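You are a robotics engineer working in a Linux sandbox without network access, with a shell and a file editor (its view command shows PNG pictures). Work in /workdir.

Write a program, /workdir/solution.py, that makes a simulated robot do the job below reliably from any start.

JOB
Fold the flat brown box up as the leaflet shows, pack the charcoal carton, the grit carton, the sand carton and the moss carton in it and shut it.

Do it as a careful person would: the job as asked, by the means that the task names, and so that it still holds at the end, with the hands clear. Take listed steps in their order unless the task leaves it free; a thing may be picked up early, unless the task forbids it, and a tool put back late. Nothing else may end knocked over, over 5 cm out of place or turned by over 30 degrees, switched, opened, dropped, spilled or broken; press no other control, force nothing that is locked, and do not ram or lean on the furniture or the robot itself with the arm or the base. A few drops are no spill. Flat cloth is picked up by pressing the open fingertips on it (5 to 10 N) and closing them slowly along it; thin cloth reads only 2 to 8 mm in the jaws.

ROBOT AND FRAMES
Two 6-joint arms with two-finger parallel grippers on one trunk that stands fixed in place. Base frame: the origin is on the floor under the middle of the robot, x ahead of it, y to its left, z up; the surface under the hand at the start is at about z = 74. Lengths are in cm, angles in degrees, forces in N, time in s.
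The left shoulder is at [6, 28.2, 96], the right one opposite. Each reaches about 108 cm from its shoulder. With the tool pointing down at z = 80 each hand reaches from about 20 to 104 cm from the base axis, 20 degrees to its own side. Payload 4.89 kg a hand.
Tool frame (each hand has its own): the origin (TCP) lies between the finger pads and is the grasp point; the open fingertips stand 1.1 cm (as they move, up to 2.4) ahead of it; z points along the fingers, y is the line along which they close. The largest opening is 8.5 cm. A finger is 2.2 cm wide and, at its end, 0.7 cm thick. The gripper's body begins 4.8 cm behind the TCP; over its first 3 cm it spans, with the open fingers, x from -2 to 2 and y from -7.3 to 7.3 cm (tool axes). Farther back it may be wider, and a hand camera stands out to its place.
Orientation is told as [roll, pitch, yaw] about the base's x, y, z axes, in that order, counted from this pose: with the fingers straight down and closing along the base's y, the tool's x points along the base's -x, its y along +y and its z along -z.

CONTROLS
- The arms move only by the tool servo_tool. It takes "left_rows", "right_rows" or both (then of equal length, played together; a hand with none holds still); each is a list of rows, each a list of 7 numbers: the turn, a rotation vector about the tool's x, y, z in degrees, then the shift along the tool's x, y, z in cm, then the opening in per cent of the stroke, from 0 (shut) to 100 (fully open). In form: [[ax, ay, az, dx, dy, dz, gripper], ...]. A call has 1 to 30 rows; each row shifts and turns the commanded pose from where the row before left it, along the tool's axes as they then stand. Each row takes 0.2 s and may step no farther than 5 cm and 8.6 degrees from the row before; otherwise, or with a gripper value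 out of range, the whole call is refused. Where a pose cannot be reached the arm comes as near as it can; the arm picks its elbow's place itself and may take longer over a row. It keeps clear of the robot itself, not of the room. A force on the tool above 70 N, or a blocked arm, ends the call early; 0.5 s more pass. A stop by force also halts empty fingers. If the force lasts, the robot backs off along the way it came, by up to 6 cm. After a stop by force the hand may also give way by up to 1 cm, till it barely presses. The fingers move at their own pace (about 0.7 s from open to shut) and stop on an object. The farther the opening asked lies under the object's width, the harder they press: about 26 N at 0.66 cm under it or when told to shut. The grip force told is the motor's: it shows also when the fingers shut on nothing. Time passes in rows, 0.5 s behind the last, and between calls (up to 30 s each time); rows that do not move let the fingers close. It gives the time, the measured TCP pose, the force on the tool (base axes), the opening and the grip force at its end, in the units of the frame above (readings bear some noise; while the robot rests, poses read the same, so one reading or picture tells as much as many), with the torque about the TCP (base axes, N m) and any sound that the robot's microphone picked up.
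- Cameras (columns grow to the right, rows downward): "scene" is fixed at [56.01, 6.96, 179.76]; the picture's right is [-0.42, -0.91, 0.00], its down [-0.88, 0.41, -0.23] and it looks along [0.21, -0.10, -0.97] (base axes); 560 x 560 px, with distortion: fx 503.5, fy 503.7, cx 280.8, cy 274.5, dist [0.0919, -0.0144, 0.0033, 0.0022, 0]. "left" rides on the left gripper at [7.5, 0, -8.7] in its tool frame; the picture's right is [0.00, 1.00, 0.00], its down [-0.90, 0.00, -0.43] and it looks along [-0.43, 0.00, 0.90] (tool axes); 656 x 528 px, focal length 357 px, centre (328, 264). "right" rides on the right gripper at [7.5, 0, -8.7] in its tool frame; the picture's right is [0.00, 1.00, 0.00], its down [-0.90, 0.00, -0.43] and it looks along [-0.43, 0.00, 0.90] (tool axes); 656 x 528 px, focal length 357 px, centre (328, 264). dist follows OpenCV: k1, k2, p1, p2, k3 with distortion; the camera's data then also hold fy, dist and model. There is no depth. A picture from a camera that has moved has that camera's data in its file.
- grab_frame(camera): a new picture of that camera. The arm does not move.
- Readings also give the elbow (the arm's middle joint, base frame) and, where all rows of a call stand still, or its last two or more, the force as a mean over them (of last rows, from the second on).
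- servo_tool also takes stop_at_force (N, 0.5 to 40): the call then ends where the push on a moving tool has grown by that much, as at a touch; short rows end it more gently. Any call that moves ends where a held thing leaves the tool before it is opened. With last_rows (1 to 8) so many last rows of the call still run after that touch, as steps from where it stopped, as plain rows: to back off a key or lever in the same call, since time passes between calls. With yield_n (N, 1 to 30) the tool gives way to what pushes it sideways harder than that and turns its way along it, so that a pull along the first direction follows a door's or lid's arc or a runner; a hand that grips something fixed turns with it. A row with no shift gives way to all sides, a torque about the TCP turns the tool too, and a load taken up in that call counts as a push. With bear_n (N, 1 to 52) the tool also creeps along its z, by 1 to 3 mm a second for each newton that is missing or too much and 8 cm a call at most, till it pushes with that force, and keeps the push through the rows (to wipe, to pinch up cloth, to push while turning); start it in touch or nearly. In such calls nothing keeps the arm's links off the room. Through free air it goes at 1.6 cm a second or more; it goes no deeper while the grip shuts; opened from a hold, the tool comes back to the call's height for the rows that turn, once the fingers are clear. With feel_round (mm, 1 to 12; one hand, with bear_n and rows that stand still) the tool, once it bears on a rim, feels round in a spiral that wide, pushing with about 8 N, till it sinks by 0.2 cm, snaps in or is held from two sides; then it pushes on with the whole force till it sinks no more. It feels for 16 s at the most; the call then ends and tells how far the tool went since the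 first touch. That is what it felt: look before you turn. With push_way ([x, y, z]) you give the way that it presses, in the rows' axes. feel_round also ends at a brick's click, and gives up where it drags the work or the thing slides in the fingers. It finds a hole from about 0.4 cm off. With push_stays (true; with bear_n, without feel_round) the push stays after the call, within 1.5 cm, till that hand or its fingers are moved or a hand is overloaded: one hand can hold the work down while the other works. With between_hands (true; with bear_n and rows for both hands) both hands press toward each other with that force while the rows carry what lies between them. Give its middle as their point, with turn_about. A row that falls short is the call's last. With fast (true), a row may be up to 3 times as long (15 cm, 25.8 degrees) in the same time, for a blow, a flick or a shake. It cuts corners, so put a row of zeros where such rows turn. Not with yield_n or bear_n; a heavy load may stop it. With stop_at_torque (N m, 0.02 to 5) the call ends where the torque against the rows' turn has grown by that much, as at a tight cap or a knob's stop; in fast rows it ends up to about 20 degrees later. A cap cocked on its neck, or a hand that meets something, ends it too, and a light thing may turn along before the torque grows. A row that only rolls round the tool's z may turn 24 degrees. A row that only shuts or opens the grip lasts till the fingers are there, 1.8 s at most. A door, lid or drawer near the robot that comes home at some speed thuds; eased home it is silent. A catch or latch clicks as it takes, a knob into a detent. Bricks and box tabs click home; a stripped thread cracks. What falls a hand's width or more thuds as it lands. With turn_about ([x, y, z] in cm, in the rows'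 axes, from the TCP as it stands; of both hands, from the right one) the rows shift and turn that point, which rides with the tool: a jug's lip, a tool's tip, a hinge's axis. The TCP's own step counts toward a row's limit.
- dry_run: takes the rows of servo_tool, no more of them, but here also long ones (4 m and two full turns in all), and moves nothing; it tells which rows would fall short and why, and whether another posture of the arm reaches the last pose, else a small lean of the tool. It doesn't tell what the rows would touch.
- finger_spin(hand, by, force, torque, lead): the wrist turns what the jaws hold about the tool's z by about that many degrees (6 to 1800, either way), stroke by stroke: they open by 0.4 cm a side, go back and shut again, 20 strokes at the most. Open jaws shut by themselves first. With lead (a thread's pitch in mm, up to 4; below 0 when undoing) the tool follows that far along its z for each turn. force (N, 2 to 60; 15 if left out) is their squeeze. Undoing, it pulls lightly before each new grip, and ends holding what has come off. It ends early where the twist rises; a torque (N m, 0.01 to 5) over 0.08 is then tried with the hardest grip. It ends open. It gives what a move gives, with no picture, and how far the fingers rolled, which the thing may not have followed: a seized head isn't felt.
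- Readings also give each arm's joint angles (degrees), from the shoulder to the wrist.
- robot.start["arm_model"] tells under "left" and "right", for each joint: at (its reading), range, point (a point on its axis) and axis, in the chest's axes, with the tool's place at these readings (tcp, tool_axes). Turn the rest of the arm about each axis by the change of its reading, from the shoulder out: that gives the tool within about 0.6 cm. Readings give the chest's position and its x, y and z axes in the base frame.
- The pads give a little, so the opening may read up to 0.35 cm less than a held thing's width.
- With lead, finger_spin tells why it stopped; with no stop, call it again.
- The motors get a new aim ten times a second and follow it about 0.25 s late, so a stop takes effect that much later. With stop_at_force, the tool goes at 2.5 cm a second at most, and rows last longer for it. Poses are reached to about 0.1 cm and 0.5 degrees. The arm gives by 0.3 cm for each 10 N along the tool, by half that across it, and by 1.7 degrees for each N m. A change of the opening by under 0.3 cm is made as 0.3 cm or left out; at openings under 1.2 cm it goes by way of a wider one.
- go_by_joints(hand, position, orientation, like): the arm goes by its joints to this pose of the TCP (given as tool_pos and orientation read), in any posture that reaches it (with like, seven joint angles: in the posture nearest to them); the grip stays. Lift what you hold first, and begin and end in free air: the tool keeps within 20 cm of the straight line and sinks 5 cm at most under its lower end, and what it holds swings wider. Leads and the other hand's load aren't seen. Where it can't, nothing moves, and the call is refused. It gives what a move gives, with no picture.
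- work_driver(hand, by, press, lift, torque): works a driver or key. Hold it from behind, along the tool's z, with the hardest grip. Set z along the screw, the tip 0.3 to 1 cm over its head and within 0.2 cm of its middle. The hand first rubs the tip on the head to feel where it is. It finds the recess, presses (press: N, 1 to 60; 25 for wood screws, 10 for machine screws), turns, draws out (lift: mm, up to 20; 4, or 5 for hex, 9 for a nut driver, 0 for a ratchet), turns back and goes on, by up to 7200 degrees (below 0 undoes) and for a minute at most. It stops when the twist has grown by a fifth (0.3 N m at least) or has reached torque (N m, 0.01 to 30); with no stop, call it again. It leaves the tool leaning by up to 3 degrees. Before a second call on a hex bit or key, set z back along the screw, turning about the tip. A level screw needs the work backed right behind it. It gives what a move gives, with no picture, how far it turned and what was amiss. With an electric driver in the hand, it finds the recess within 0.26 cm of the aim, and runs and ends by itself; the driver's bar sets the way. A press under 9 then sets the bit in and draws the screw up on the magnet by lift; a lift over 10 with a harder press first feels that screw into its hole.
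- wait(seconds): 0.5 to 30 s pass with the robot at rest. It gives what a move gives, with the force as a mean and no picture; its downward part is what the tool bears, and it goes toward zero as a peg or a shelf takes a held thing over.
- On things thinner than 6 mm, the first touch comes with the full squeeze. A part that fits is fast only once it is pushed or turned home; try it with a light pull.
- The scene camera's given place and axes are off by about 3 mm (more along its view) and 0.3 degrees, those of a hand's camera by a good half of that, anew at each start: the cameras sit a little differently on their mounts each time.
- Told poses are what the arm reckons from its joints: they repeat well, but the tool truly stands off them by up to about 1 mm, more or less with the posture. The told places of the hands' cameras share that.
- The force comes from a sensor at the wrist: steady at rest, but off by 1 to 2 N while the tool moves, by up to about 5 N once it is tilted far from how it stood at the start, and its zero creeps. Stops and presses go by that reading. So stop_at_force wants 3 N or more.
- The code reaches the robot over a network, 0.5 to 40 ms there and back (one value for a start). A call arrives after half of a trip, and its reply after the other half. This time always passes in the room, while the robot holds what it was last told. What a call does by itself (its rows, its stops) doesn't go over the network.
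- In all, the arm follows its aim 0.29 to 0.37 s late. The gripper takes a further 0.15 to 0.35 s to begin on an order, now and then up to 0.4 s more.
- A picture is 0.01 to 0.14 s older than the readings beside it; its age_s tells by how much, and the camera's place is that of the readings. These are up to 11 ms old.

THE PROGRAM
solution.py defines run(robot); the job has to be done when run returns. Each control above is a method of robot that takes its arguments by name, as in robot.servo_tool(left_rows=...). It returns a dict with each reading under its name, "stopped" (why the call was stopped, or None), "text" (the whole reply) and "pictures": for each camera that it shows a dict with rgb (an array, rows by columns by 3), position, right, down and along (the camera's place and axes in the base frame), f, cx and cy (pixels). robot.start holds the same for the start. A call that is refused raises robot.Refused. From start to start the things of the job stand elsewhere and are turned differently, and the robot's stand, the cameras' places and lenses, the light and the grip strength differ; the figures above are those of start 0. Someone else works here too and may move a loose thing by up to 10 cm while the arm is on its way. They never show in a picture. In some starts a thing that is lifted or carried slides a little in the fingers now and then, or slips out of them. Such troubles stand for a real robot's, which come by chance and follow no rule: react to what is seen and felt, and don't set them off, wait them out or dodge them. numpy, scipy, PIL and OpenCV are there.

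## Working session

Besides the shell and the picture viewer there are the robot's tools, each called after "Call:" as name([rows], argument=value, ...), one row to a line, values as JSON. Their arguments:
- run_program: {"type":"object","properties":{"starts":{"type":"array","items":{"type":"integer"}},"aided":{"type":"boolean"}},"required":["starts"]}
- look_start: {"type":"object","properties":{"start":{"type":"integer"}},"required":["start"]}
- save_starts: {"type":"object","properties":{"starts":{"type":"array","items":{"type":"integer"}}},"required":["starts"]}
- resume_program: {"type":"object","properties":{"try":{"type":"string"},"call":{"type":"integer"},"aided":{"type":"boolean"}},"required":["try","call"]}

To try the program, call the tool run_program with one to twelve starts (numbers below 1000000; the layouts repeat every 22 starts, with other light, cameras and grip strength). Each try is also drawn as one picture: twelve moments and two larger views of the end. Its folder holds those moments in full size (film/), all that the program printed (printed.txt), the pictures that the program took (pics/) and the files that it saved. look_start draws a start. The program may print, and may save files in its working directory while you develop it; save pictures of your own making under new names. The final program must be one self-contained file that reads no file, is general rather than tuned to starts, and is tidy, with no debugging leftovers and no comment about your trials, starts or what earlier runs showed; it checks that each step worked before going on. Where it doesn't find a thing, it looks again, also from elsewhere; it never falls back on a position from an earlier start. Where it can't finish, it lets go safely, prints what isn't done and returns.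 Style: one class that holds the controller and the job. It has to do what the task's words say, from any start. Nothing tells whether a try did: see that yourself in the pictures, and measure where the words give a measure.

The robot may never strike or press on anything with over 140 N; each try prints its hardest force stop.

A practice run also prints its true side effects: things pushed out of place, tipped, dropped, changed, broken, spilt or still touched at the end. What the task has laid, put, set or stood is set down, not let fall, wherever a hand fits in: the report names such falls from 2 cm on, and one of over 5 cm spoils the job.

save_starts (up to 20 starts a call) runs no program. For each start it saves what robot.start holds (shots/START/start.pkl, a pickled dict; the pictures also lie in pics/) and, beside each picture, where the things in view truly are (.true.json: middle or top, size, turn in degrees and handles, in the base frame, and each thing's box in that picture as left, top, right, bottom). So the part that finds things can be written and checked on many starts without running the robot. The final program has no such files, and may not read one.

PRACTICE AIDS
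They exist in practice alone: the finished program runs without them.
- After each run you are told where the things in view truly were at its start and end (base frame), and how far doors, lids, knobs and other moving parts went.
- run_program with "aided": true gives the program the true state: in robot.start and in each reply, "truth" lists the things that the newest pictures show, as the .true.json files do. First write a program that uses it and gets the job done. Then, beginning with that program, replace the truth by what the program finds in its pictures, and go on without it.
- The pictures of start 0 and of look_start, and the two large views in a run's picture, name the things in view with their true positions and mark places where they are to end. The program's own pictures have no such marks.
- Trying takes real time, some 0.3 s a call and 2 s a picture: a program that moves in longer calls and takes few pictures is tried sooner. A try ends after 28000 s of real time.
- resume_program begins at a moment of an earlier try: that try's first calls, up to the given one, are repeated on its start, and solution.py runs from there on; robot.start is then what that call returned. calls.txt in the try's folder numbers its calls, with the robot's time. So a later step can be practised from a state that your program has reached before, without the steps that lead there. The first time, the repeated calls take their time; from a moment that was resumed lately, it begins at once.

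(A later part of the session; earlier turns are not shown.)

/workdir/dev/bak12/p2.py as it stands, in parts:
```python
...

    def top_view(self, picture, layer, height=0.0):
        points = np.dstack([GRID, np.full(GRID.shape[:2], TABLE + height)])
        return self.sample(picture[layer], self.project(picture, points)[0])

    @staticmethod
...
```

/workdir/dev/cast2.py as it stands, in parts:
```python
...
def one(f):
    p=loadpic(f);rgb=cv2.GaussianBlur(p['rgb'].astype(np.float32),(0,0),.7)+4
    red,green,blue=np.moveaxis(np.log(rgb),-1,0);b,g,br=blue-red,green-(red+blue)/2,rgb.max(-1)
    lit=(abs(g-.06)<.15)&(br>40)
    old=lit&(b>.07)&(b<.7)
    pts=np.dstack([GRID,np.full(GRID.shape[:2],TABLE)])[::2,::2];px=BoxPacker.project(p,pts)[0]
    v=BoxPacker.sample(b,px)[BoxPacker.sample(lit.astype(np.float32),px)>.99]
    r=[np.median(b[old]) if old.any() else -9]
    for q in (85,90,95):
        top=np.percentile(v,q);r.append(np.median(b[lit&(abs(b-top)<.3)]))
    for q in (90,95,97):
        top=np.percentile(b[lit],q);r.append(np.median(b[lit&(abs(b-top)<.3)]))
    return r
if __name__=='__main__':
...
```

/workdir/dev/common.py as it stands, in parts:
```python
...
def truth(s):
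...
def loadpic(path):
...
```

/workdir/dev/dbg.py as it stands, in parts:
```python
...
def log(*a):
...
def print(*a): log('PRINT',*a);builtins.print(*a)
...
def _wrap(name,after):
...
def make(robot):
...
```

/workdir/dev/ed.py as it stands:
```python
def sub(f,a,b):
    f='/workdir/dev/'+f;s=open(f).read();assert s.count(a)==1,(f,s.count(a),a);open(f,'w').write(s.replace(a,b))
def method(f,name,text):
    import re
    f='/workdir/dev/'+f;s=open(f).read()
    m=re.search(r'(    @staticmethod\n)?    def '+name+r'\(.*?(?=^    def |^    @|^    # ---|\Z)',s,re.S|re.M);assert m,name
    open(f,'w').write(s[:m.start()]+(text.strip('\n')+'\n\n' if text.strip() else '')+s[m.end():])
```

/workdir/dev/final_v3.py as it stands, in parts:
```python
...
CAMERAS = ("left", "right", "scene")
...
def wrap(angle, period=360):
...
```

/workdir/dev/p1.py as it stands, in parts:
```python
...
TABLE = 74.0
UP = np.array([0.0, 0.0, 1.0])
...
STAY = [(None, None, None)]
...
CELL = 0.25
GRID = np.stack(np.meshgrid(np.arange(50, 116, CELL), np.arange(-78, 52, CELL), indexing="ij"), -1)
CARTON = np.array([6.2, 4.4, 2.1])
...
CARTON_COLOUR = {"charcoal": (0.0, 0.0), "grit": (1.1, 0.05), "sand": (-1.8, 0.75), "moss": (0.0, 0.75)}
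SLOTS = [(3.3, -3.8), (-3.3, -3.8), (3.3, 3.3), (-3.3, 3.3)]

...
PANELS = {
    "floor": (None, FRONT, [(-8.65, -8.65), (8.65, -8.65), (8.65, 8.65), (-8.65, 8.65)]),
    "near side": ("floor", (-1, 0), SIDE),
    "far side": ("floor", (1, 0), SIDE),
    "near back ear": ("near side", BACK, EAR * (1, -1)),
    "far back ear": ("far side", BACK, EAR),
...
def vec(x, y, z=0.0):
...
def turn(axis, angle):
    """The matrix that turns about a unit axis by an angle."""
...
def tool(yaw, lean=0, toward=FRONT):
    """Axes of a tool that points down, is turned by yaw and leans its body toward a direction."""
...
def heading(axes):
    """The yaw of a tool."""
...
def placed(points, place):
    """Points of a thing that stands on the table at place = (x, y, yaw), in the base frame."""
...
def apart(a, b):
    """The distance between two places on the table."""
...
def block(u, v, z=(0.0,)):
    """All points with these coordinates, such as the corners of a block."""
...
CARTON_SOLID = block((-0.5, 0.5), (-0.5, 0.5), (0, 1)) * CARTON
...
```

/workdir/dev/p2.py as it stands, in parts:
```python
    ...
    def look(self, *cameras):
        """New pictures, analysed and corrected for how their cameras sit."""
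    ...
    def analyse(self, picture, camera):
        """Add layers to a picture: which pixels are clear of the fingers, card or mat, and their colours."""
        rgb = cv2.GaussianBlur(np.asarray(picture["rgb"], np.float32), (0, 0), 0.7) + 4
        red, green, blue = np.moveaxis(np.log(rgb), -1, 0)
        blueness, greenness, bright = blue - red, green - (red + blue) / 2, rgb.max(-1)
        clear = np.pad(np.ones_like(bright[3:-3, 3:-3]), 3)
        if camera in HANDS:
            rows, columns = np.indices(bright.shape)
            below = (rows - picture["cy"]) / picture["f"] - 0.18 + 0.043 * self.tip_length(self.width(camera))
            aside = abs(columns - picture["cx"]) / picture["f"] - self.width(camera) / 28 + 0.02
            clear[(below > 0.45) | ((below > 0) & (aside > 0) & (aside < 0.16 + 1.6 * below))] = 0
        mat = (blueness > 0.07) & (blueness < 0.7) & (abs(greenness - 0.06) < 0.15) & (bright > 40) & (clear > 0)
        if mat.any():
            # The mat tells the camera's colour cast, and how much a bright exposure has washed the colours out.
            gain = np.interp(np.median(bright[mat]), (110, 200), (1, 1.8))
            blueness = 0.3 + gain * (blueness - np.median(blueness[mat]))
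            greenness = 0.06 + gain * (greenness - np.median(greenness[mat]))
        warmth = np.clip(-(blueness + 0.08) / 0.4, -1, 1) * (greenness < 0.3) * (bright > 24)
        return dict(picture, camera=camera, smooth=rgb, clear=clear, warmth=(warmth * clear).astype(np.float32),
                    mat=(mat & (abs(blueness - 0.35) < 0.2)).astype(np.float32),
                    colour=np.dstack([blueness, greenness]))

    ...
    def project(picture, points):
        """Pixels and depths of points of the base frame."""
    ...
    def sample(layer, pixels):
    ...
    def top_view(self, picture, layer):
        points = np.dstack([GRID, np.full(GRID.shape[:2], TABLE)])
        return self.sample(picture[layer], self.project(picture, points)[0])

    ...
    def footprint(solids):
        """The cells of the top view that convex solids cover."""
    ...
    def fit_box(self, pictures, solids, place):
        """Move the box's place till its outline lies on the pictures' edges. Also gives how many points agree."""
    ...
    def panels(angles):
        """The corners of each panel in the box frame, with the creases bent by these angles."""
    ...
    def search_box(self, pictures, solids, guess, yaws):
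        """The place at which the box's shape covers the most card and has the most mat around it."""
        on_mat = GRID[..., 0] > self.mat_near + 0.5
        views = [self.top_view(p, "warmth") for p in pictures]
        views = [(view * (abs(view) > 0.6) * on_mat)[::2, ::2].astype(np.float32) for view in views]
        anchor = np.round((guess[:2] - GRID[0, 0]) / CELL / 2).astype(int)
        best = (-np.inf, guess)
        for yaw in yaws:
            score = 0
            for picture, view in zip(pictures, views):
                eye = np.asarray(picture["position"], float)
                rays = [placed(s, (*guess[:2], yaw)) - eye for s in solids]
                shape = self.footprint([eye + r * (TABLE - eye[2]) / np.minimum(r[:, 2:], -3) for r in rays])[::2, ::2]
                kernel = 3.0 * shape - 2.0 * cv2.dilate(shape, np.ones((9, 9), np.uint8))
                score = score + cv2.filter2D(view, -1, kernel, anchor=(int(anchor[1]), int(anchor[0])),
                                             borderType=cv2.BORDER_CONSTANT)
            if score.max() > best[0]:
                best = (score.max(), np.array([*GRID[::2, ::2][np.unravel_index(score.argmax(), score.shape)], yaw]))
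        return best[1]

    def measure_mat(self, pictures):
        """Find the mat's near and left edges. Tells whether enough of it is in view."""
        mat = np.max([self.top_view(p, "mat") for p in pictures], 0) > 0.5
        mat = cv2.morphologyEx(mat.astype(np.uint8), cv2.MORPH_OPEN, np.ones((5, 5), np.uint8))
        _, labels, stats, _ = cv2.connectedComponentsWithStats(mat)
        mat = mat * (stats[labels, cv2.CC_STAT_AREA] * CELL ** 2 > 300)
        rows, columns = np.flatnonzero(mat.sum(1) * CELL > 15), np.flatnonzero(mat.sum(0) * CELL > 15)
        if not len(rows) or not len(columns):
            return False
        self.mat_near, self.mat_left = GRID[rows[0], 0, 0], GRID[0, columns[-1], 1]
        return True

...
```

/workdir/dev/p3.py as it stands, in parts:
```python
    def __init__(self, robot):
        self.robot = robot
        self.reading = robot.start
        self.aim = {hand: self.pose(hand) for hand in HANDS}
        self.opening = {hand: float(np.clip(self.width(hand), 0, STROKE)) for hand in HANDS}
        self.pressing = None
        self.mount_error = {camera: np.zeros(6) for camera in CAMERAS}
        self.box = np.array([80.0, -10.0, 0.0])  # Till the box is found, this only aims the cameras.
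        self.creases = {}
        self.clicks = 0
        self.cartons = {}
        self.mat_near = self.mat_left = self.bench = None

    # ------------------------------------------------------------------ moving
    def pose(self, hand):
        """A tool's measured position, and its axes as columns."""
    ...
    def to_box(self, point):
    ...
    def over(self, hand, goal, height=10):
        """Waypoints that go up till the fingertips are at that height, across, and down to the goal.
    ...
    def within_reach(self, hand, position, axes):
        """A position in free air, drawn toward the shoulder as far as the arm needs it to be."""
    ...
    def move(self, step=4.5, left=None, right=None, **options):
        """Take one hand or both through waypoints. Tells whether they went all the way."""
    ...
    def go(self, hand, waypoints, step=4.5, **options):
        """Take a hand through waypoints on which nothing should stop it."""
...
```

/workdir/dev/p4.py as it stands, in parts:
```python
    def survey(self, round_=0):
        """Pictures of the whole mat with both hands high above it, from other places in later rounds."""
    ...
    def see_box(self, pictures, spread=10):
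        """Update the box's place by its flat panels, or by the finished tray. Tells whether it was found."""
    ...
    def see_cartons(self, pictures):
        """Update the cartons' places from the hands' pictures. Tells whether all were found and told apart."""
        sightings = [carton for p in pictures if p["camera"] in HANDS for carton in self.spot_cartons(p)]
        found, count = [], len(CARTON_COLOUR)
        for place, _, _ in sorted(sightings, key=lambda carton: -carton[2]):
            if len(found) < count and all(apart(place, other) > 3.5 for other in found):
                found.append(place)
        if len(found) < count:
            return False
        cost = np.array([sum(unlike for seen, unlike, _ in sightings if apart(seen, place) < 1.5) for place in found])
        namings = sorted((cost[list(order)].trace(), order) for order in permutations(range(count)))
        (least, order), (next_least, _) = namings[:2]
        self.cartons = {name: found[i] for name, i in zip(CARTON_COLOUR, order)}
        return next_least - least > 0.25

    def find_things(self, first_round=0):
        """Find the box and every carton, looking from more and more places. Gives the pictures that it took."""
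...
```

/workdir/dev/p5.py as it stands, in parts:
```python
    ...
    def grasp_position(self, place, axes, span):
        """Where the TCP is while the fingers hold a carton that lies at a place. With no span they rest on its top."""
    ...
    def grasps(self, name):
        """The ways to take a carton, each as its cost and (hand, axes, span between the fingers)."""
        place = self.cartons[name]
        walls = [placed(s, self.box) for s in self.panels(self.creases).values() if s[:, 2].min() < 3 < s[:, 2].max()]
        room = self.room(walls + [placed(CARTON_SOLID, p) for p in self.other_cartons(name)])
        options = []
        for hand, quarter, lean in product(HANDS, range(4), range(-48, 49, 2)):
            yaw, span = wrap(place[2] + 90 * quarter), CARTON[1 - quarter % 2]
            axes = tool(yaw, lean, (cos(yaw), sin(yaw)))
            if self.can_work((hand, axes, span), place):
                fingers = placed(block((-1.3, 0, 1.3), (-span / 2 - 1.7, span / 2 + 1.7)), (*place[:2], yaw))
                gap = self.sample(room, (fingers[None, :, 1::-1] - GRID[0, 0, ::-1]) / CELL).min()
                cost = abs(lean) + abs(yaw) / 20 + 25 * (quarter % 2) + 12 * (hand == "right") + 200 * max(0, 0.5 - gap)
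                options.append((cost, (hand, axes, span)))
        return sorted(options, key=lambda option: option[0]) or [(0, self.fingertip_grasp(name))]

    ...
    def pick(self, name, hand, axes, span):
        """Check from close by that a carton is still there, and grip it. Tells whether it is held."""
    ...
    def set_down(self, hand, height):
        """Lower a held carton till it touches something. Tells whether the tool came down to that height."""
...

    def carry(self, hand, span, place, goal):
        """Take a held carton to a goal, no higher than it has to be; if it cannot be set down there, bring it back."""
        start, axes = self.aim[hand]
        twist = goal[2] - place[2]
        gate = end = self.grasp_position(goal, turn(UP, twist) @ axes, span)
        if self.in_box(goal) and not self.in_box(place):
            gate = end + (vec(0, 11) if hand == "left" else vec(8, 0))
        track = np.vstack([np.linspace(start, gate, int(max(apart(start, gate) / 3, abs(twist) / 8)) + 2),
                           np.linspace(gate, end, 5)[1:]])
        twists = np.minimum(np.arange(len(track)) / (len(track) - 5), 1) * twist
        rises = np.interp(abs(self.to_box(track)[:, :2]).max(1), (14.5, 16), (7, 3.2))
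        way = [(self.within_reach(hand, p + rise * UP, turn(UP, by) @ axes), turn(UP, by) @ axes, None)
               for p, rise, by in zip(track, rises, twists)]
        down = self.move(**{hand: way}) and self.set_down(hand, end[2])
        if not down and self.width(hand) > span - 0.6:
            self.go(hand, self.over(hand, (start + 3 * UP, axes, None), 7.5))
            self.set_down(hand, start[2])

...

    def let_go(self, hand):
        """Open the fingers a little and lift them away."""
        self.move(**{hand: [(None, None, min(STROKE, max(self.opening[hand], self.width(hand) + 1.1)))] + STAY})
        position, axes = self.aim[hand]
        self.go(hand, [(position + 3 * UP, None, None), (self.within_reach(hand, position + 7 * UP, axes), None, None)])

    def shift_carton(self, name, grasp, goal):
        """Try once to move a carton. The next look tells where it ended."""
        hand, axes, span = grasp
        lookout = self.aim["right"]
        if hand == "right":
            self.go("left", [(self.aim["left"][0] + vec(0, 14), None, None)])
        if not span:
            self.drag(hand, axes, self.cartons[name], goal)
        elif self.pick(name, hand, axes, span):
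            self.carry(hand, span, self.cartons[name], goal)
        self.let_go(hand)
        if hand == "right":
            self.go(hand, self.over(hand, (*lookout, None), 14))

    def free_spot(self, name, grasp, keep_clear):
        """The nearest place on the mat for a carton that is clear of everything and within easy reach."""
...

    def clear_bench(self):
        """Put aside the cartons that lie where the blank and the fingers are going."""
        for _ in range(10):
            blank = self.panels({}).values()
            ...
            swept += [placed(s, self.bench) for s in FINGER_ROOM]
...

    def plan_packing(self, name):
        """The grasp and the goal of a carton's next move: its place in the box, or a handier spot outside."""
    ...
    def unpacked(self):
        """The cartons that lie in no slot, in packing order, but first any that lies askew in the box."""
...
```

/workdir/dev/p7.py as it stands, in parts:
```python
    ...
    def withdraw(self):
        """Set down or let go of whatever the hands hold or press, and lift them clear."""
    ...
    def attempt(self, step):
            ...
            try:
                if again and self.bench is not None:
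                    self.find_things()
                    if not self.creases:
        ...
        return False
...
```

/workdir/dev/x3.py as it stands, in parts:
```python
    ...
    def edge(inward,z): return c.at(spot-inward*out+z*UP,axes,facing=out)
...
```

```bash
cd /workdir/dev; python - <<'E'
s=open('cast2.py').read()
a=s.index('    for q in (85');b=s.index('    return r')
s=s[:a]+'''    for q,w in ((85,.15),(90,.15),(93,.15),(85,.2),(90,.2),(93,.2)):
        top=np.percentile(v,q);r.append(np.median(b[lit&(abs(b-top)<w)]))
'''+s[b:]
open('cast2.py','w').write(s)
E
time python cast2.py | sed 's/np.float[0-9]*//g'
```

```text
1625
1 [0.   0.03 0.1  0.18 0.24] [('start1143/pics/073_scene.png', (0.23), (0.47)), ('start1143/pics/026_scene.png', (0.25), (0.47)), ('./shots/8/pics/000_scene.png', (0.18), (0.38))]
2 [0.   0.03 0.12 0.19 0.24] [('start1143/pics/073_scene.png', (0.23), (0.47)), ('start1143/pics/026_scene.png', (0.25), (0.47)), ('./shots/8/pics/000_scene.png', (0.18), (0.39))]
3 [0.   0.04 0.17 0.22 0.29] [('shots/314/pics/000_scene.png', (0.41), (0.7)), ('start1133/pics/148_scene.png', (0.23), (0.51)), ('start1143/pics/073_scene.png', (0.23), (0.48))]
4 [0.   0.03 0.1  0.17 0.23] [('start1143/pics/073_scene.png', (0.23), (0.47)), ('start1143/pics/026_scene.png', (0.25), (0.47)), ('./shots/8/pics/000_scene.png', (0.18), (0.37))]
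5 [0.   0.03 0.12 0.18 0.24] [('start1143/pics/073_scene.png', (0.23), (0.47)), ('start1143/pics/026_scene.png', (0.25), (0.47)), ('./shots/8/pics/000_scene.png', (0.18), (0.38))]
6 [0.   0.04 0.13 0.19 0.25] [('start1143/pics/073_scene.png', (0.23), (0.48)), ('start1143/pics/026_scene.png', (0.25), (0.47)), ('./shots/8/pics/000_scene.png', (0.18), (0.38))]
start1137/ [-9.   -0.31 -0.31 -0.31 -0.32 -0.32 -0.32] [-9.   -0.28 -0.28 -0.28 -0.28 -0.28 -0.28]
start1125/ [ 0.1  -0.31 -0.3  -0.29 -0.31 -0.31 -0.31] [ 0.16 -0.28 -0.27 -0.26 -0.28 -0.27 -0.27]
/303/ [ 0.29 -0.07 -0.07 -0.07 -0.07 -0.07 -0.07] [ 0.29 -0.07 -0.07 -0.07 -0.07 -0.07 -0.07]
/298/ [0.67 0.69 0.69 0.69 0.69 0.69 0.69] [0.67 0.69 0.69 0.69 0.69 0.69 0.69]
start1104/ [0.58 0.59 0.59 0.59 0.59 0.59 0.59] [0.61 0.62 0.62 0.62 0.62 0.62 0.62]
real	0m37.870s
user	1m4.453s
sys	0m9.146s
```

```bash
cd /workdir/dev; cat > e.py <<'E'
from ed import *
sub('p2.py','''        mat = (blueness > 0.07) & (blueness < 0.7) & (abs(greenness - 0.06) < 0.15) & (bright > 40) & (clear > 0)
        if mat.any():
            # The mat tells the camera's colour cast, and how much a bright exposure has washed the colours out.
''','''        # The mat is the bluest large area on the table. It tells the camera's colour cast,
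        # and how much a bright exposure has washed the colours out.
        plain = clear * (abs(greenness - 0.06) < 0.15) * (bright > 40)
        on_table = self.top_view(picture, blueness)[self.top_view(picture, plain) > 0.99]
        mat = (plain > 0) & (abs(blueness - np.percentile(np.append(on_table, 0.3), 85)) < 0.2)
        if mat.any():
''')
sub('p2.py','return self.sample(picture[layer], self.project','return self.sample(layer, self.project')
sub('p2.py','self.top_view(p, "warmth")','self.top_view(p, p["warmth"])')
sub('p2.py','self.top_view(p, "mat")','self.top_view(p, p["mat"])')
sub('p2.py','mat=(mat & (abs(blueness - 0.35) < 0.2)).astype(np.float32),\n                    colour=','mat=plain * (abs(blueness - 0.35) < 0.2), colour=')
E
python e.py; cat > cmpv.py <<'E'
import os;os.environ['OMP_NUM_THREADS']='1';os.environ['OPENBLAS_NUM_THREADS']='1'
from data import *
import final_v3 as old, multiprocessing as mp
cv2.setNumThreads(1)
ML=[25,25,15.5,25,20,15.5,30,20,35,30,25,15,15,25,25,15.5,20,35,25,35,15.5,20]
def one(n):
    b=truth(n)['flat brown box'];t=np.array([*b['centre'][:2],wrap(b['yaw']-180)]);r=[n]
    raw=[loadpic(f'../shots/{n}/pics/000_{c}.png') for c in CAMERAS]
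    for K in old.BoxPacker,BoxPacker:
        B=K.__new__(K);B.width=lambda h:8.5;P=[B.analyse(p,c) for p,c in zip(raw,CAMERAS)]
        B.mat_near=B.mat_left=0;B.measure_mat(P[:2]);r+=[B.mat_near-(66.5 if n%22 in(4,7,16) else 61.8),B.mat_left-ML[n%22]]
        r+=[B.fit_box([p],list(B.panels({}).values()),t)[1] for p in P]
    for p in raw[:2]:
        g=p['rgb'][...,1].astype(np.float32);G=lambda a:np.percentile(np.hypot(*np.gradient(a)),99.8)
        r.append(G(g)/G(cv2.GaussianBlur(g,(0,0),3)))
    return r
if __name__=='__main__':
    R=np.array(mp.Pool().map(one,sorted(int(d.split('/')[-1]) for d in glob.glob('../shots/*'))))
    print(np.percentile(R[:,1:],[0,2,10,50,90,100],axis=0))
    d=(R[:,8:11]-R[:,3:6]);print(R[np.argsort(d.min(1))[:5]]);print(R[np.argsort(-d.max(1))[:5]])
    for i in 11,12: print(R[np.argsort(R[:,i])[:6]][:,[0,i]].T)
E
time python cmpv.py
```

```text
[[ -0.3  -83.     0.    84.   146.    -0.3  -59.5    0.    88.   146.     2.51   2.38]
 [ -0.05 -29.14   6.82  99.62 153.86  -0.05 -12.04   6.82 100.62 151.     2.71   2.59]
 [ -0.05  -0.72  27.1  134.   193.    -0.05  -0.5   27.1  134.1  194.     2.96   2.79]
 [  0.2    0.    46.5  185.   251.     0.2    0.    46.   185.5  251.     4.08   3.78]
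 [  0.25   0.25  82.   232.9  289.     0.25   0.25  82.9  233.   290.8    5.4    5.  ]
 [  0.75  26.5  119.   264.   311.     0.75   0.5  119.   264.   311.     6.5    6.22]]
[[ 41.     0.2    0.    42.   212.   219.     0.2    0.    42.   212.   204.     3.93   2.94]
 [  8.     0.2    0.    81.   171.   155.     0.2    0.    80.   171.   146.     3.3    4.55]
 [ 25.    -0.05  -1.75   0.   242.   276.    -0.05  -1.75   0.   240.   267.     3.22   3.14]
 [274.     0.2    0.25  69.   186.   250.     0.2    0.25  69.   186.   242.     5.27   3.82]
 [300.    -0.05   0.    76.   192.   252.    -0.05   0.    75.   192.   244.     3.72   4.98]]
[[303.     0.45   0.25  39.    84.   258.     0.2    0.25  39.   209.   258.     3.25   4.08]
 [280.     0.25 -13.75  47.   123.   269.     0.25 -13.75  46.   123.   275.     2.86   4.04]
 [292.     0.2    0.    28.   101.   205.     0.2    0.25  32.   101.   211.     2.67   3.42]
 [229.    -0.05   0.    26.   206.   276.    -0.05   0.    26.   206.   281.     4.36   2.71]
 [262.     0.2   -0.5   35.   188.   229.     0.2   -0.5   36.   188.   232.     5.82   3.82]]
[[  0.   248.   292.    28.   204.    36.  ]
 [  2.51   2.53   2.67   2.7    2.72   2.74]]
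[[246.   216.   264.    37.   309.    11.  ]
 [  2.38   2.54   2.57   2.57   2.59   2.65]]
real	0m40.239s
user	1m11.401s
sys	0m6.451s
```

```bash
cd /workdir/dev; sed -n 186,215p ../runs/085_start1122/calls.txt | tr '\n' ';'; echo; python - <<'E'
import glob,re
for r in sorted(glob.glob('../runs/*')):
    try: C=[l.split() for l in open(r+'/calls.txt')]
    except: continue
    if not re.search(r'start11\d\d$',r): continue
    C=[(float(c[1]),c[3]) for c in C if len(c)>3 and c[0].isdigit()]
    s=''.join('g' if 'grab' in c[1] else 's' for c in C);o=[]
    for m in re.finditer(r'(?<=gggs)s?g(s+)ggg',s):
        a,b=m.span(1);d=[round(C[i][0]-C[i-1][0],1) for i in range(a,b)]
        o.append(f'{len(d)}:{d[3] if len(d)>3 else "-"}')
    print(r[8:],*o)
E
cat x2.py x3.py res.py mk.sh
```

```text
186 402.8 s servo_tool;187 402.8 s grab_frame;188 402.9 s grab_frame;189 403.0 s grab_frame;190 407.7 s servo_tool;191 407.8 s grab_frame;192 407.8 s grab_frame;193 407.9 s grab_frame;194 415.8 s servo_tool;195 415.8 s grab_frame;196 415.8 s grab_frame;197 415.9 s grab_frame;198 429.2 s servo_tool;199 429.2 s grab_frame;200 429.3 s grab_frame;201 429.4 s grab_frame;202 444.4 s servo_tool;203 444.5 s grab_frame;204 444.6 s grab_frame;205 444.6 s grab_frame;206 463.1 s servo_tool;207 464.1 s servo_tool;208 465.2 s servo_tool;209 466.1 s servo_tool;210 467.6 s servo_tool;211 467.6 s grab_frame;212 467.7 s grab_frame;213 467.7 s grab_frame;214 473.0 s servo_tool;215 473.0 s grab_frame;
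073_start1101 8:3.9 8:3.3 8:3.9 7:1.2
073_start1105 8:3.2 8:2.7 8:3.2 8:2.6
073_start1107 8:2.8 8:3.6 8:2.0 8:2.5 8:3.4
073_start1108 6:1.5 8:3.7 8:3.5 8:3.7 8:3.9
073_start1109 8:4.5 8:3.7 8:3.7 8:3.9
073_start1110 8:3.5 7:1.7 8:3.3 8:2.7 8:2.5 8:3.9
073_start1112 8:3.1 8:3.5 8:2.1 8:4.1 9:3.5
073_start1113 8:3.7 8:4.1 8:4.1 6:1.5 8:3.5
073_start1114 8:4.5 8:3.3 8:2.9 8:3.7
073_start1120 8:2.8 8:3.1 8:3.9 8:2.6 8:3.4
073_start1121 5:1.0 8:3.3 8:3.1 8:2.4 8:3.9 8:3.3
074_start1101 8:3.9 8:3.3 8:3.9 7:1.2 8:2.7 8:3.4
075_start1101 8:3.9 8:3.3 8:3.9 7:1.2 3:- 3:-
076_start1101
077_start1101
078_start1101
079_start1101
080_start1108
081_start1101
082_start1101
083_start1100 8:3.1 8:2.2 8:3.7 8:3.1 8:3.9
083_start1102 8:3.3 8:3.5 8:2.7 8:3.3 8:3.9
083_start1103 8:3.3 8:4.1 8:3.6 8:2.4
083_start1104 8:2.4 9:3.0 8:3.2 8:2.6 6:1.2 8:3.0
083_start1106 8:3.8 8:4.0 8:2.9 8:3.9
083_start1111 8:3.0 10:3.2 10:3.3 10:3.2 10:3.8 10:3.4 10:3.4 10:3.2 10:3.3 10:3.2 10:3.2 7:1.9 10:2.5 10:2.6 10:3.4 10:2.7 10:3.5 10:3.4 10:2.6 10:2.7 10:2.7 10:3.5 10:2.6 10:2.6 10:2.6 10:2.6 10:2.6 10:2.7 10:3.5 10:2.6 10:2.6 10:3.4
083_start1115 8:2.4 8:3.9 8:2.7 8:3.9
083_start1116 8:3.5 9:3.8 9:3.1 8:3.7 8:3.9
083_start1117 8:2.7 8:3.4 8:3.4 8:4.1
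083_start1118 8:3.7 8:2.9 8:3.7 8:2.7 8:4.1
083_start1119 8:4.0 8:2.8 8:3.6 8:3.2 8:3.4
083_start1123 5:1.0 8:3.8 8:3.3 8:3.9 9:2.9 8:3.4
084_start1127 8:4.2 8:2.7 8:3.3 8:2.6
084_start1129 8:2.7 7:2.0 7:1.4 8:2.9 8:2.3 7:1.9 8:2.3 8:3.4
084_start1130 8:3.6 8:3.5 8:3.9 8:3.9
084_start1131 6:1.5 8:3.9 8:3.6 8:3.7 8:3.8
084_start1132 8:3.4 8:3.6 8:2.7 8:2.3 8:4.1
084_start1133 8:3.2 7:1.6 8:2.7 8:3.1 7:1.4 7:1.7 8:3.4
084_start1134 8:3.2 8:3.4 8:2.1 8:4.0 9:3.5
084_start1135 8:3.6 8:4.0 8:4.0 8:3.0
084_start1136 8:3.7 8:3.2 8:2.9 8:3.7
084_start1141 6:1.4 8:2.8 8:3.6 8:3.2 8:3.4
084_start1142 8:3.1 8:3.8 8:2.7 8:3.5
084_start1143 8:3.3 8:2.9 8:2.6 8:3.3 8:3.3
085_start1122 8:3.1 8:2.3 7:2.0
085_start1124 8:3.3 8:3.5 8:2.7 8:3.3 8:3.9
085_start1125 8:4.2 8:4.1 8:3.6 8:2.5
085_start1126 8:2.5 9:3.0 8:3.2 6:1.2 8:2.1 8:2.8
085_start1128 6:1.7 8:3.6 8:3.9 8:2.9 8:3.9
085_start1137
085_start1138 8:3.5 8:2.5 9:2.9 8:3.7 8:3.8
085_start1139 8:2.8 8:3.3 8:3.5 8:4.1
085_start1140 8:3.7 8:2.9 8:3.7 8:2.7 8:3.9
085_start1145 8:3.8 5:1.1 8:3.8 8:3.8 9:2.9 8:3.4
def _peek(s,r,*a):
    if 'truth' in s.robot.start and s.pressing: s.robot.grab_frame(HOLDS[s.pressing][0]);log('  ==',s.robot.hinges())
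for _n in ('raise_front_wall','roll_front_wall','lock_tabs'): _wrap(_n,_peek)
_wrap('inspect',lambda s,r,*a:log('  ==',s.robot.hinges()))
_wrap('calibrate',lambda s,r,*a:log('  CAL',s.box,*s.mount_error.values()))
def run(robot):
    c=make(robot)
    if type(robot).__name__=='Mock': robot.patch(c,globals())
    try: c.work()
    except Exception: log(traceback.format_exc());print('CRASH',traceback.format_exc()[-200:])
def run(robot):
    c=make(robot)
    yaw=heading(c.aim['right'][1])-90
    c.box=np.array([0,0,yaw]);t=c.tip('left');c.box[:2]=placed(t-vec(0,2),c.box)[:2]
    t=c.tip('right');c.box[:2]=placed(vec(t[0]+13.95+.7+.66,0),c.box)[:2]
    c.__dict__.update(mat_near=62,mat_left=25.25,bench=np.array([69,-17,0.]),pressing='floor from the front')
    log(c.box,c.tip('left'),c.tip('right'),c.force('left'),c.robot.hinges())
    out=vec(-1,0);spot=vec(-13.95,-1);axes=tool(90);rng=np.random.default_rng(0)
    def edge(inward,z): return c.at(spot-inward*out+z*UP,axes,facing=out)
    try:
        import collections
        c.move(right=[edge(-2,-0.6),edge(-2,3)])
        H='floor from the front';H0=HOLDS[H];S=collections.Counter();N=collections.Counter()
        for k in range(16):
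            off=(0,2.5)[k%2]
            if k:
                ax=tool(-90+off,38)
                c.release();c.go('left',[c.at((0,2,2),ax,facing=UP)]);c.go('left',[c.at((0,2,.6),ax,facing=UP)]);c.bear('left',STAY*5,35);c.pressing=H
            for j in range(3):
                rows=[[0,0,(0.02,-0.04,0.02)[j]*(1 if k%4<2 else -1),0,(0.1 if (i+2)%10<5 else -0.1),0,0] for i in range(30)]
                r=c.robot.servo_tool(left_rows=rows);N[off]+=1
                if r['stopped']: S[off]+=1;break
            c.aim['left']=c.pose('left')
        print(S,N)
    except Exception: log(traceback.format_exc());print('CRASH',traceback.format_exc()[-200:])
# res.py RUN CALL  < body   -> builds solution.py that restores the state of that run at that call and runs body (c = job)
import sys,pickle,glob,os,numpy as np
d=sorted(glob.glob('/workdir/runs/*'+sys.argv[1]))[-1];n=int(sys.argv[2])
e=[p for p in pickle.load(open(d+'/pics.pkl','rb')) if p['n']<=n+1][-1]
box=e['box'];k=0
for l in open(d+'/log.txt'):
    w=l.split()
    if w and w[0].isdigit(): k=int(w[0])
    if k>n: break
    if w and w[0] in('BOX','CAL'): box=np.array(l[l.index('[')+1:l.index(']')].split(),float)
bench=e.get('bench');bench=np.array([box[0],box[1],0]) if bench is None else bench
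st=dict(box=box,creases=e['creases'],mat_near=e['mat'][0],mat_left=e['mat'][1],packed=e['packed'],mount_error=e['mount'],pressing=e['pressing'],clicks=e['clicks'],bench=bench,cartons=e.get('cartons',{}))
body=''.join('        '+l for l in sys.stdin)
open('x3.py','w').write(f'''
from numpy import array
def run(robot):
    c=make(robot);c.__dict__.update({st!r})
    def peek(cam='right'): c.robot.grab_frame(cam);log('  ==',c.robot.hinges())
    try:
{body}
    except Exception: log(traceback.format_exc());print('CRASH',traceback.format_exc()[-200:])
''')
os.system('./mk.sh x3.py');print(os.path.basename(d),box,e['creases'],e['pressing'])
#!/bin/bash
cd /workdir/dev; cat p1.py p3.py p2.py p4.py $(ls p[5-9].py 2>/dev/null) > ../solution.py; [ -n "$1" ] && cat dbg.py $1 >> ../solution.py; python3 -m py_compile ../solution.py
```

```bash
cd /workdir/dev; cat dbg.py; python - <<'E'
import re
for r in ('084_start1130','084_start1127','085_start1122','084_start1143'):
    C=[l.split() for l in open(f'../runs/{r}/calls.txt')]
    s=''.join('g' if 'grab' in c[3] else 's' for c in C)
    print(r,[m.start() for m in re.finditer('ggg',s)][:14])
E
```

```text
# ---------------- dev only
import sys,pickle,builtins,traceback
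np.set_printoptions(precision=2,suppress=True,linewidth=200)
_f=open('log.txt','w')
def log(*a):
    _f.write(' '.join(map(str,a))+'\n');_f.flush()
def print(*a): log('PRINT',*a);builtins.print(*a)
class Spy:
    def __init__(s,r): s.r=r;s.start=r.start;s.Refused=r.Refused;s.T={};s.n=0;s.note(r.start);s.pics=[];s.job=None
    def note(s,r):
        t=r.get('truth') or []
        for x in (t if isinstance(t,list) else t['things']): s.T[x['name']]=x
    def hinges(s):
        b=s.T.get('flat brown box')
        if not b: return ''
        return f"true {b['centre']} {wrap(b['yaw']-180):.0f} tilt {b['tilt']} "+' '.join(''.join(w[0] for w in n[15:].split()).upper()+'=%.0f'%t['now'] for n,t in sorted(s.T.items()) if 'now' in t and 'box' in n and abs(t['now'])>1)
    def where(s): return '>'.join(f'{f.name}:{f.lineno}' for f in traceback.extract_stack()[:-2] if f.filename==__file__ and f.name not in('move','go','go_both','run','<listcomp>','look','wrapped'))[-60:]
    def grab_frame(s,camera):
        r=s.r.grab_frame(camera=camera);s.n+=1;s.note(r);j=s.job
        s.pics.append(dict(n=s.n,cam=camera,where=s.where(),T=dict(s.T),box=j.box.copy(),creases=dict(j.creases),width={h:j.width(h) for h in HANDS},mat=(j.mat_near,j.mat_left),packed={},mount=dict(j.mount_error),pressing=j.pressing,clicks=j.clicks,bench=j.bench,cartons=dict(j.cartons)))
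        pickle.dump(s.pics,open('pics.pkl','wb'))
        return r
    def wait(s,**k): s.n+=1;return s.r.wait(**k)
    def servo_tool(s,**k):
        r=s.r.servo_tool(**k);s.n+=1;j=s.job;j.reading=r
        o=f"{s.n} t={r['time_s']:.0f} {s.where()}"
        for h in HANDS:
            if h+'_rows' in k: o+=f" {h[0]} {j.tip(h)} F{j.force(h).round(1)} w{j.width(h)}"
        if j.pressing and HOLDS[j.pressing][0]+'_rows' not in k: o+=f' pin{j.force(HOLDS[j.pressing][0]).round()}'.replace('.','')
        x=[l for l in r['text'].split('\n') if any(w in l for w in('heard','leant','short'))]
        log(o,r['stopped'] or '',*x)
        return r
def _wrap(name,after):
    f=getattr(BoxPacker,name)
    def wrapped(s,*a,**k):
        r=f(s,*a,**k);after(s,r,*a);return r
    setattr(BoxPacker,name,wrapped)
_wrap('see_box',lambda s,r,*a:log('  BOX',r,s.box,s.robot.hinges()))
_wrap('see_cartons',lambda s,r,*a:log('  CARTONS',r,*[f"{k} {p}"+(f" e{p[:2]-s.robot.T[k+' carton']['centre'][:2]}" if k+' carton' in s.robot.T else '') for k,p in s.cartons.items()]))
_wrap('stands',lambda s,r,p,n:log('  STANDS',n,r))
_wrap('lid_tilt',lambda s,r,*a:log('  LID',r,s.robot.hinges()))
def make(robot):
    spy=Spy(robot);spy.job=BoxPacker(spy);return spy.job
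084_start1130 [1, 13, 18, 148, 161, 174, 187, 200]
084_start1127 [1, 20, 26, 31, 167, 180, 193, 206, 219]
085_start1122 [1, 13, 18, 148, 161, 174, 186, 190, 194, 198, 202, 210, 214, 218]
084_start1143 [1, 13, 150, 163, 176, 189, 202, 215]
```

```bash
cd /workdir/dev; cat > e.py <<'E'
from ed import *
sub('p1.py','SLOTS = [','GROUND_COLOURS = [(0.3, 0.06), (-0.7, 0.06)]\nSLOTS = [')
method('p2.py','top_view','''    def top_view(self, picture, layer, height=0.0):
        points = np.dstack([GRID, np.full(GRID.shape[:2], TABLE + height)])
        return self.sample(layer, self.project(picture, points)[0])
''')
open('p2.py','a').write('''    def spot_colour(self, picture, name):
        """The place of a carton that does not lie flat: the largest patch of its colour near where it was last."""
        place, hues = self.cartons[name], [CARTON_COLOUR[name], *CARTON_COLOUR.values(), *GROUND_COLOURS]
        alike = ((picture["colour"][..., None, :] - hues) ** 2 @ (1, 4)).argmin(-1) == 0
        alike = self.top_view(picture, picture["clear"] * alike * (picture["smooth"].min(-1) < 130), 3.5)
        patch = (cv2.blur(alike, (7, 7)) > 0.45) & (np.linalg.norm(GRID - place[:2], axis=-1) < 11)
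        outlines = cv2.findContours(patch.T.astype(np.uint8), cv2.RETR_EXTERNAL, cv2.CHAIN_APPROX_SIMPLE)[0]
        if not outlines:
            raise RuntimeError(f"the {name} carton was not found where it slipped")
        middle, _, yaw = cv2.minAreaRect(max(outlines, key=cv2.contourArea))
        return np.array([*GRID[0, 0] + CELL * np.array(middle), place[2] + wrap(yaw - place[2], 90)])

''')
sub('p3.py','        self.cartons = {}\n','        self.cartons = {}\n        self.slipped = None\n')
sub('p4.py','''        if len(found) < count:
            return False
''','''        if len(found) < count or sum(self.footprint([placed(0.8 * CARTON_SOLID, p)]) for p in found).max() > 1:
            return False
''')
sub('p4.py','''        self.cartons = {name: found[i] for name, i in zip(CARTON_COLOUR, order)}
        return next_least - least > 0.25
''','''        if not least - 0.3 < cost.min(1).sum() or next_least < least + 0.25:
            return False
        self.cartons, self.slipped = {name: found[i] for name, i in zip(CARTON_COLOUR, order)}, None
        return True
''')
sub('p4.py','if not least - 0.3 < cost.min(1).sum() or','if least > cost.min(1).sum() + 0.3 or')
sub('p4.py','Tells whether all were found and told apart.','Tells whether all lie free and were told apart.')
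sub('p5.py','''fingers = placed(block((-1.3, 0, 1.3), (-span / 2 - 1.7, span / 2 + 1.7)), (*place[:2], yaw))
''','''aside = span / 2 + np.array([0.8, 1.7])
                fingers = placed(block((-1.3, 0, 1.3), (*aside, *-aside)), (*place[:2], yaw))
''')
sub('p5.py','''    def carry(self, hand, span, place, goal):''','''    def still_held(self, name, hand, width, axes):
        """Whether a carton that was gripped so is still in the fingers. If not, notes where it slipped out."""
        if self.width(hand) > width - 0.6:
            return True
        position, now = self.pose(hand)
        yaw = self.cartons[name][2] + heading(now) - heading(axes)
        self.cartons[name], self.slipped = vec(*position[:2], yaw), name
        return False

    def carry(self, name, hand, span, goal):''')
sub('p5.py','''        start, axes = self.aim[hand]
        twist = goal''','''        place, (start, axes) = self.cartons[name], self.aim[hand]
        twist = goal''')
sub('p5.py','if not down and self.width(hand) > span - 0.6:','if self.still_held(name, hand, span, axes) and not down:')
sub('p5.py','''    def let_go(self, hand):''','''    def lay_flat(self, name, hand, axes, span, goal):
        """Take a caught carton by its upper part, stand it on the mat and tip it over if it stays on edge."""
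        place = self.cartons[name]
        turned = turn(UP, goal[2] - place[2]) @ axes
        start, end = (self.grasp_position(*pose, span) + 1.8 * UP for pose in ((place, axes), (goal, turned)))
        self.go(hand, self.over(hand, (start + 4.5 * UP, axes, span + 2.3), 18))
        self.move(**{hand: [(start, None, None)]}, step=0.5, stop_at_force=7)
        self.move(**{hand: [(None, None, 1.0)] + STAY})
        width = self.width(hand)
        if width < CARTON[2] - 0.4:
            return
        self.move(3, **{hand: self.over(hand, (end + UP, turned, None), 9)})
        if self.still_held(name, hand, width, axes):
            self.set_down(hand, end[2] - 2)
            self.let_go(hand)
            self.cartons[name] = goal
            way = turn(UP, heading(turned))[:, int(width < CARTON[2] + 1)]
            way = 4 * way * np.sign(way @ (vec(90, self.mat_left - 8) - goal))
            self.move(1.5, **{hand: self.over(hand, (end - way + UP, turned, 0.0), 7.5) + [(end + way + UP, None, None)]})

    def let_go(self, hand):''')
sub('p5.py','''        elif self.pick(name, hand, axes, span):
            self.carry(hand, span, self.cartons[name], goal)
''','''        elif name == self.slipped:
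            self.lay_flat(name, hand, axes, span, goal)
        elif self.pick(name, hand, axes, span):
            self.carry(name, hand, span, goal)
''')
sub('p5.py','''    def clear_bench(self):''','''    def rescue(self, name):
        """Find a carton that has slipped and got caught on something, and lay it on a free spot."""
        above = self.within_reach("left", vec(*self.cartons[name][:2], 104) + vec(1, 0), tool(0))
        self.survey()
        self.go("left", [(above, None, None)] + STAY)
        place = self.spot_colour(self.look("left")[0], name)
        spot = self.to_box(vec(*place[:2]))[:2]
        if abs(spot).max() < 10.5:
            # The fingers have to go down beside the wall, not on it.
            beyond = abs(spot) - 8.4
            spot = np.sign(spot) * (8.4 + np.sign(beyond) * np.maximum(abs(beyond), 2.1))
        self.cartons[name] = vec(*placed(vec(*spot), self.box)[:2], place[2])
        _, grasp = self.grasps(name)[0]
        self.shift_carton(name, grasp, self.free_spot(name, grasp, [placed(block((-14, 14), (-35, 12)), self.box)]))

    def clear_bench(self):''')
sub('p7.py','''                if again and self.bench is not None:
''','''                if again and self.slipped:
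                    self.rescue(self.slipped)
                if again and self.bench is not None:
''')
E
python e.py; cat > drop.py <<'E'
import sys
state,trials=sys.argv[1],sys.argv[2]
open('x3.py','w').write(f'''
def run(robot):
    c=make(robot);c.__dict__.update(creases={{**{{n:90 for n in PANELS if n not in('floor','lid')}},'back wall':22}},clicks=2,mat_near=62,{state})
    c.bench=c.box-(0.7,10,0)
    def tr(n):
        t=c.robot.T[n+' carton'];return f"{{c.to_box(np.array(t['centre'])).round(1)}} y{{t['yaw']:.0f}} t{{t.get('tilt')}}"
    def quick():
        P=[]
        for r in range(2):
            p=c.survey(r);P+=p
            if c.see_box(p) and c.see_cartons(P): return True
    try:
        c.find_things()
        for name,target,off,rise,yaw in {trials}:
            if target=='pack':
                for _ in range(4):
                    if name in c.unpacked(): c.shift_carton(name,*c.plan_packing(name));c.find_things()
                print('packed',name,tr(name));continue
            goal=vec(*placed(vec(*off),c.box)[:2],c.box[2]+yaw) if target=='box' else vec(*placed(vec(*off),c.cartons[target])[:2],c.cartons[target][2]+yaw)
            for _ in range(3):
                g=[g for _,g in c.grasps(name) if g[0]=='left'][0]
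                if c.pick(name,*g): break
                c.let_go('left');c.find_things()
            else: print('NOPICK',name,tr(name));continue
            by=wrap(goal[2]-c.cartons[name][2],180);by=min((by,wrap(by+180)),key=lambda b:abs(heading(g[1])+b));ax=turn(UP,by)@g[1];end=c.grasp_position(goal,ax,g[2])+rise*UP
            c.move(left=c.over('left',(end+vec(0,5),ax,None),8));c.move(2.5,left=[(end,None,None),(end-vec(0,2.5),None,g[2]+1.2)]);c.move(left=STAY*2)
            c.still_held(name,'left',9,g[1]);c.let_go('left');n0=c.robot.n
            ok=quick();print('DROP',n0,name,target,off,yaw,'->',tr(name),'found' if ok else 'LOST')
            for k in range(3):
                if ok: break
                try: c.rescue(name)
                except RuntimeError as e: print('  ',e);c.withdraw()
                ok=quick();print('   rescue',c.robot.n,tr(name),ok)
            if not ok: return
    except Exception: log(traceback.format_exc());print('CRASH',traceback.format_exc()[-300:])
def _sc(s,r,p,n):
    log('  SPOT',r,s.robot.T[n+' carton']['centre']);im=np.ascontiguousarray(p['rgb'][...,::-1])
    cv2.polylines(im,[s.project(p,placed(block((-3.1,3.1),(-2.2,2.2),(3.5,))[[0,1,3,2]],r))[0].astype(np.int32)],True,(0,0,255));cv2.imwrite(f'spot{{s.robot.n:03d}}.png',im)
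_wrap('spot_colour',_sc)
''')
import os;os.system('./mk.sh x3.py')
E
python drop.py "box=np.array([69.9,6,1.]),mat_left=35" "[('charcoal','box',(3.3,9.5),7,90),('charcoal','box',(3.3,11),7,90),('charcoal','box',(3.3,8),7,90),('charcoal','box',(-3.3,6.8),7,90),('charcoal','box',(-3.3,12),7,90),('charcoal','grit',(0,0),3.2,40),('charcoal','grit',(-4,0),3.2,10),('grit','charcoal',(0,3),3.2,0)]"
```

```text
(no output)
```

Call:
resume_program(try="084_start1130", call=148, aided=true)

```text
start 1130: the program ran to its end; ended at 468 s after 89 calls; force stops 0; side effects: none; picture: runs/093_start1130/film.png
truly, at the start (base frame, cm): flat brown box middle [75.6, -1.2, 74.1], turned -162.0 degrees; charcoal carton middle [71.0, 27.0, 75.0], turned 168.0 degrees; flat brown box inside top [75.7, -1.4, 74.3], turned -162.0 degrees; grit carton middle [85.0, 31.0, 75.0], turned -104.0 degrees; sand carton middle [101.7, 23.0, 75.0], turned -171.0 degrees; moss carton middle [91.0, 17.3, 75.0], turned 6.0 degrees; finial middle [68.2, 43.4, 75.4], turned -90.0 degrees; finial middle [68.2, 48.0, 75.4], turned -90.0 degrees; finial middle [72.8, 43.4, 75.4], turned -90.0 degrees; finial middle [72.8, 48.0, 75.4], turned -90.0 degrees; flat brown box right back ear middle [68.4, -15.5, 74.1], turned to 0.0 degrees (shut 90.0, open 0.0); corner post middle [81.8, 46.5, 81.9], turned -90.0 degrees; flat brown box right side middle [64.9, -4.8, 74.1], turned to -0.0 degrees (shut 90.0, open 0.0); flat brown box back wall middle [79.2, -12.0, 74.1], turned to -0.0 degrees (shut 90.0, open 0.0); corner post middle [86.4, 46.5, 81.9], turned -90.0 degrees; flat brown box right lid wing middle [72.9, -25.8, 74.1], turned to 0.0 degrees (shut 90.0,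 open 0.0)
truly, at the end (base frame, cm): flat brown box middle [71.0, 16.3, 74.1], turned -179.0 degrees; charcoal carton middle [73.5, 22.9, 77.4], turned 109.0 degrees; flat brown box inside top [71.0, 16.1, 74.3], turned -179.0 degrees; grit carton middle [85.0, 31.0, 75.0], turned -104.0 degrees; sand carton middle [101.7, 23.0, 75.0], turned -171.0 degrees; moss carton middle [91.0, 17.3, 75.0], turned 6.0 degrees; flat brown box lid flap middle [71.3, -10.0, 87.3], turned to 82.7 degrees (shut 90.0, open 0.0); flat brown box right lid wing middle [63.1, -3.3, 83.1], turned to 90.5 degrees (shut 90.0, open 0.0); flat brown box lid middle [71.3, -3.9, 81.1], turned to -1.6 degrees (shut 90.0, open 0.0); flat brown box left lid wing middle [79.4, -3.1, 83.1], turned to 91.0 degrees (shut 90.0, open 0.0); corner post middle [81.8, 46.5, 81.9], turned -90.0 degrees; finial middle [68.2, 48.0, 75.4], turned -90.0 degrees; corner post middle [86.4, 46.5, 81.9], turned -90.0 degrees; finial middle [68.2, 43.4, 75.4], turned -90.0 degrees; finial middle [72.8, 48.0, 75.4], turned -90.0 degrees; finial middle [72.8, 43.4, 75.4], turned -90.0 degrees
truly, parts that move: flat brown box right back ear turns from 90 (shut) to 0 (open) degrees: 0 at the start, -78.8 to 166.4 on the way, 88.5 at the end; flat brown box right side turns from 90 (shut) to 0 (open) degrees: -0 at the start, -0.4 to 161.1 on the way, 89.8 at the end; flat brown box back wall turns from 90 (shut) to 0 (open) degrees: -0 at the start, -0.2 to 91.2 on the way, 32.2 at the end; flat brown box right lid wing turns from 90 (shut) to 0 (open) degrees: 0 at the start, -0.1 to 168.4 on the way, 90.5 at the end; flat brown box front wall turns from 90 (shut) to 0 (open) degrees: -0 at the start, -0 to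 90.7 on the way, 89.5 at the end; flat brown box wall top turns from 90 (shut) to 0 (open) degrees: -0 at the start, -0 to 97.3 on the way, 94.5 at the end; flat brown box inner wall turns from 90 (shut) to 0 (open) degrees: -0 at the start, -0 to 110 on the way, 84.7 at the end; flat brown box left front ear turns from 90 (shut) to 0 (open) degrees: -0 at the start, -78.9 to 166.7 on the way, 89.6 at the end
DROP 14 charcoal box (3.3, 9.5) 90 -> [3.2 6.3 3.4] y94 t90 LOST
   rescue 46 [ 2.9 22.4  3.4] y111 t90 None
   rescue 70 [2.4 6.6 3.4] y109 t90 None
   rescue 89 [2.4 6.6 3.4] y109 t90 None
```

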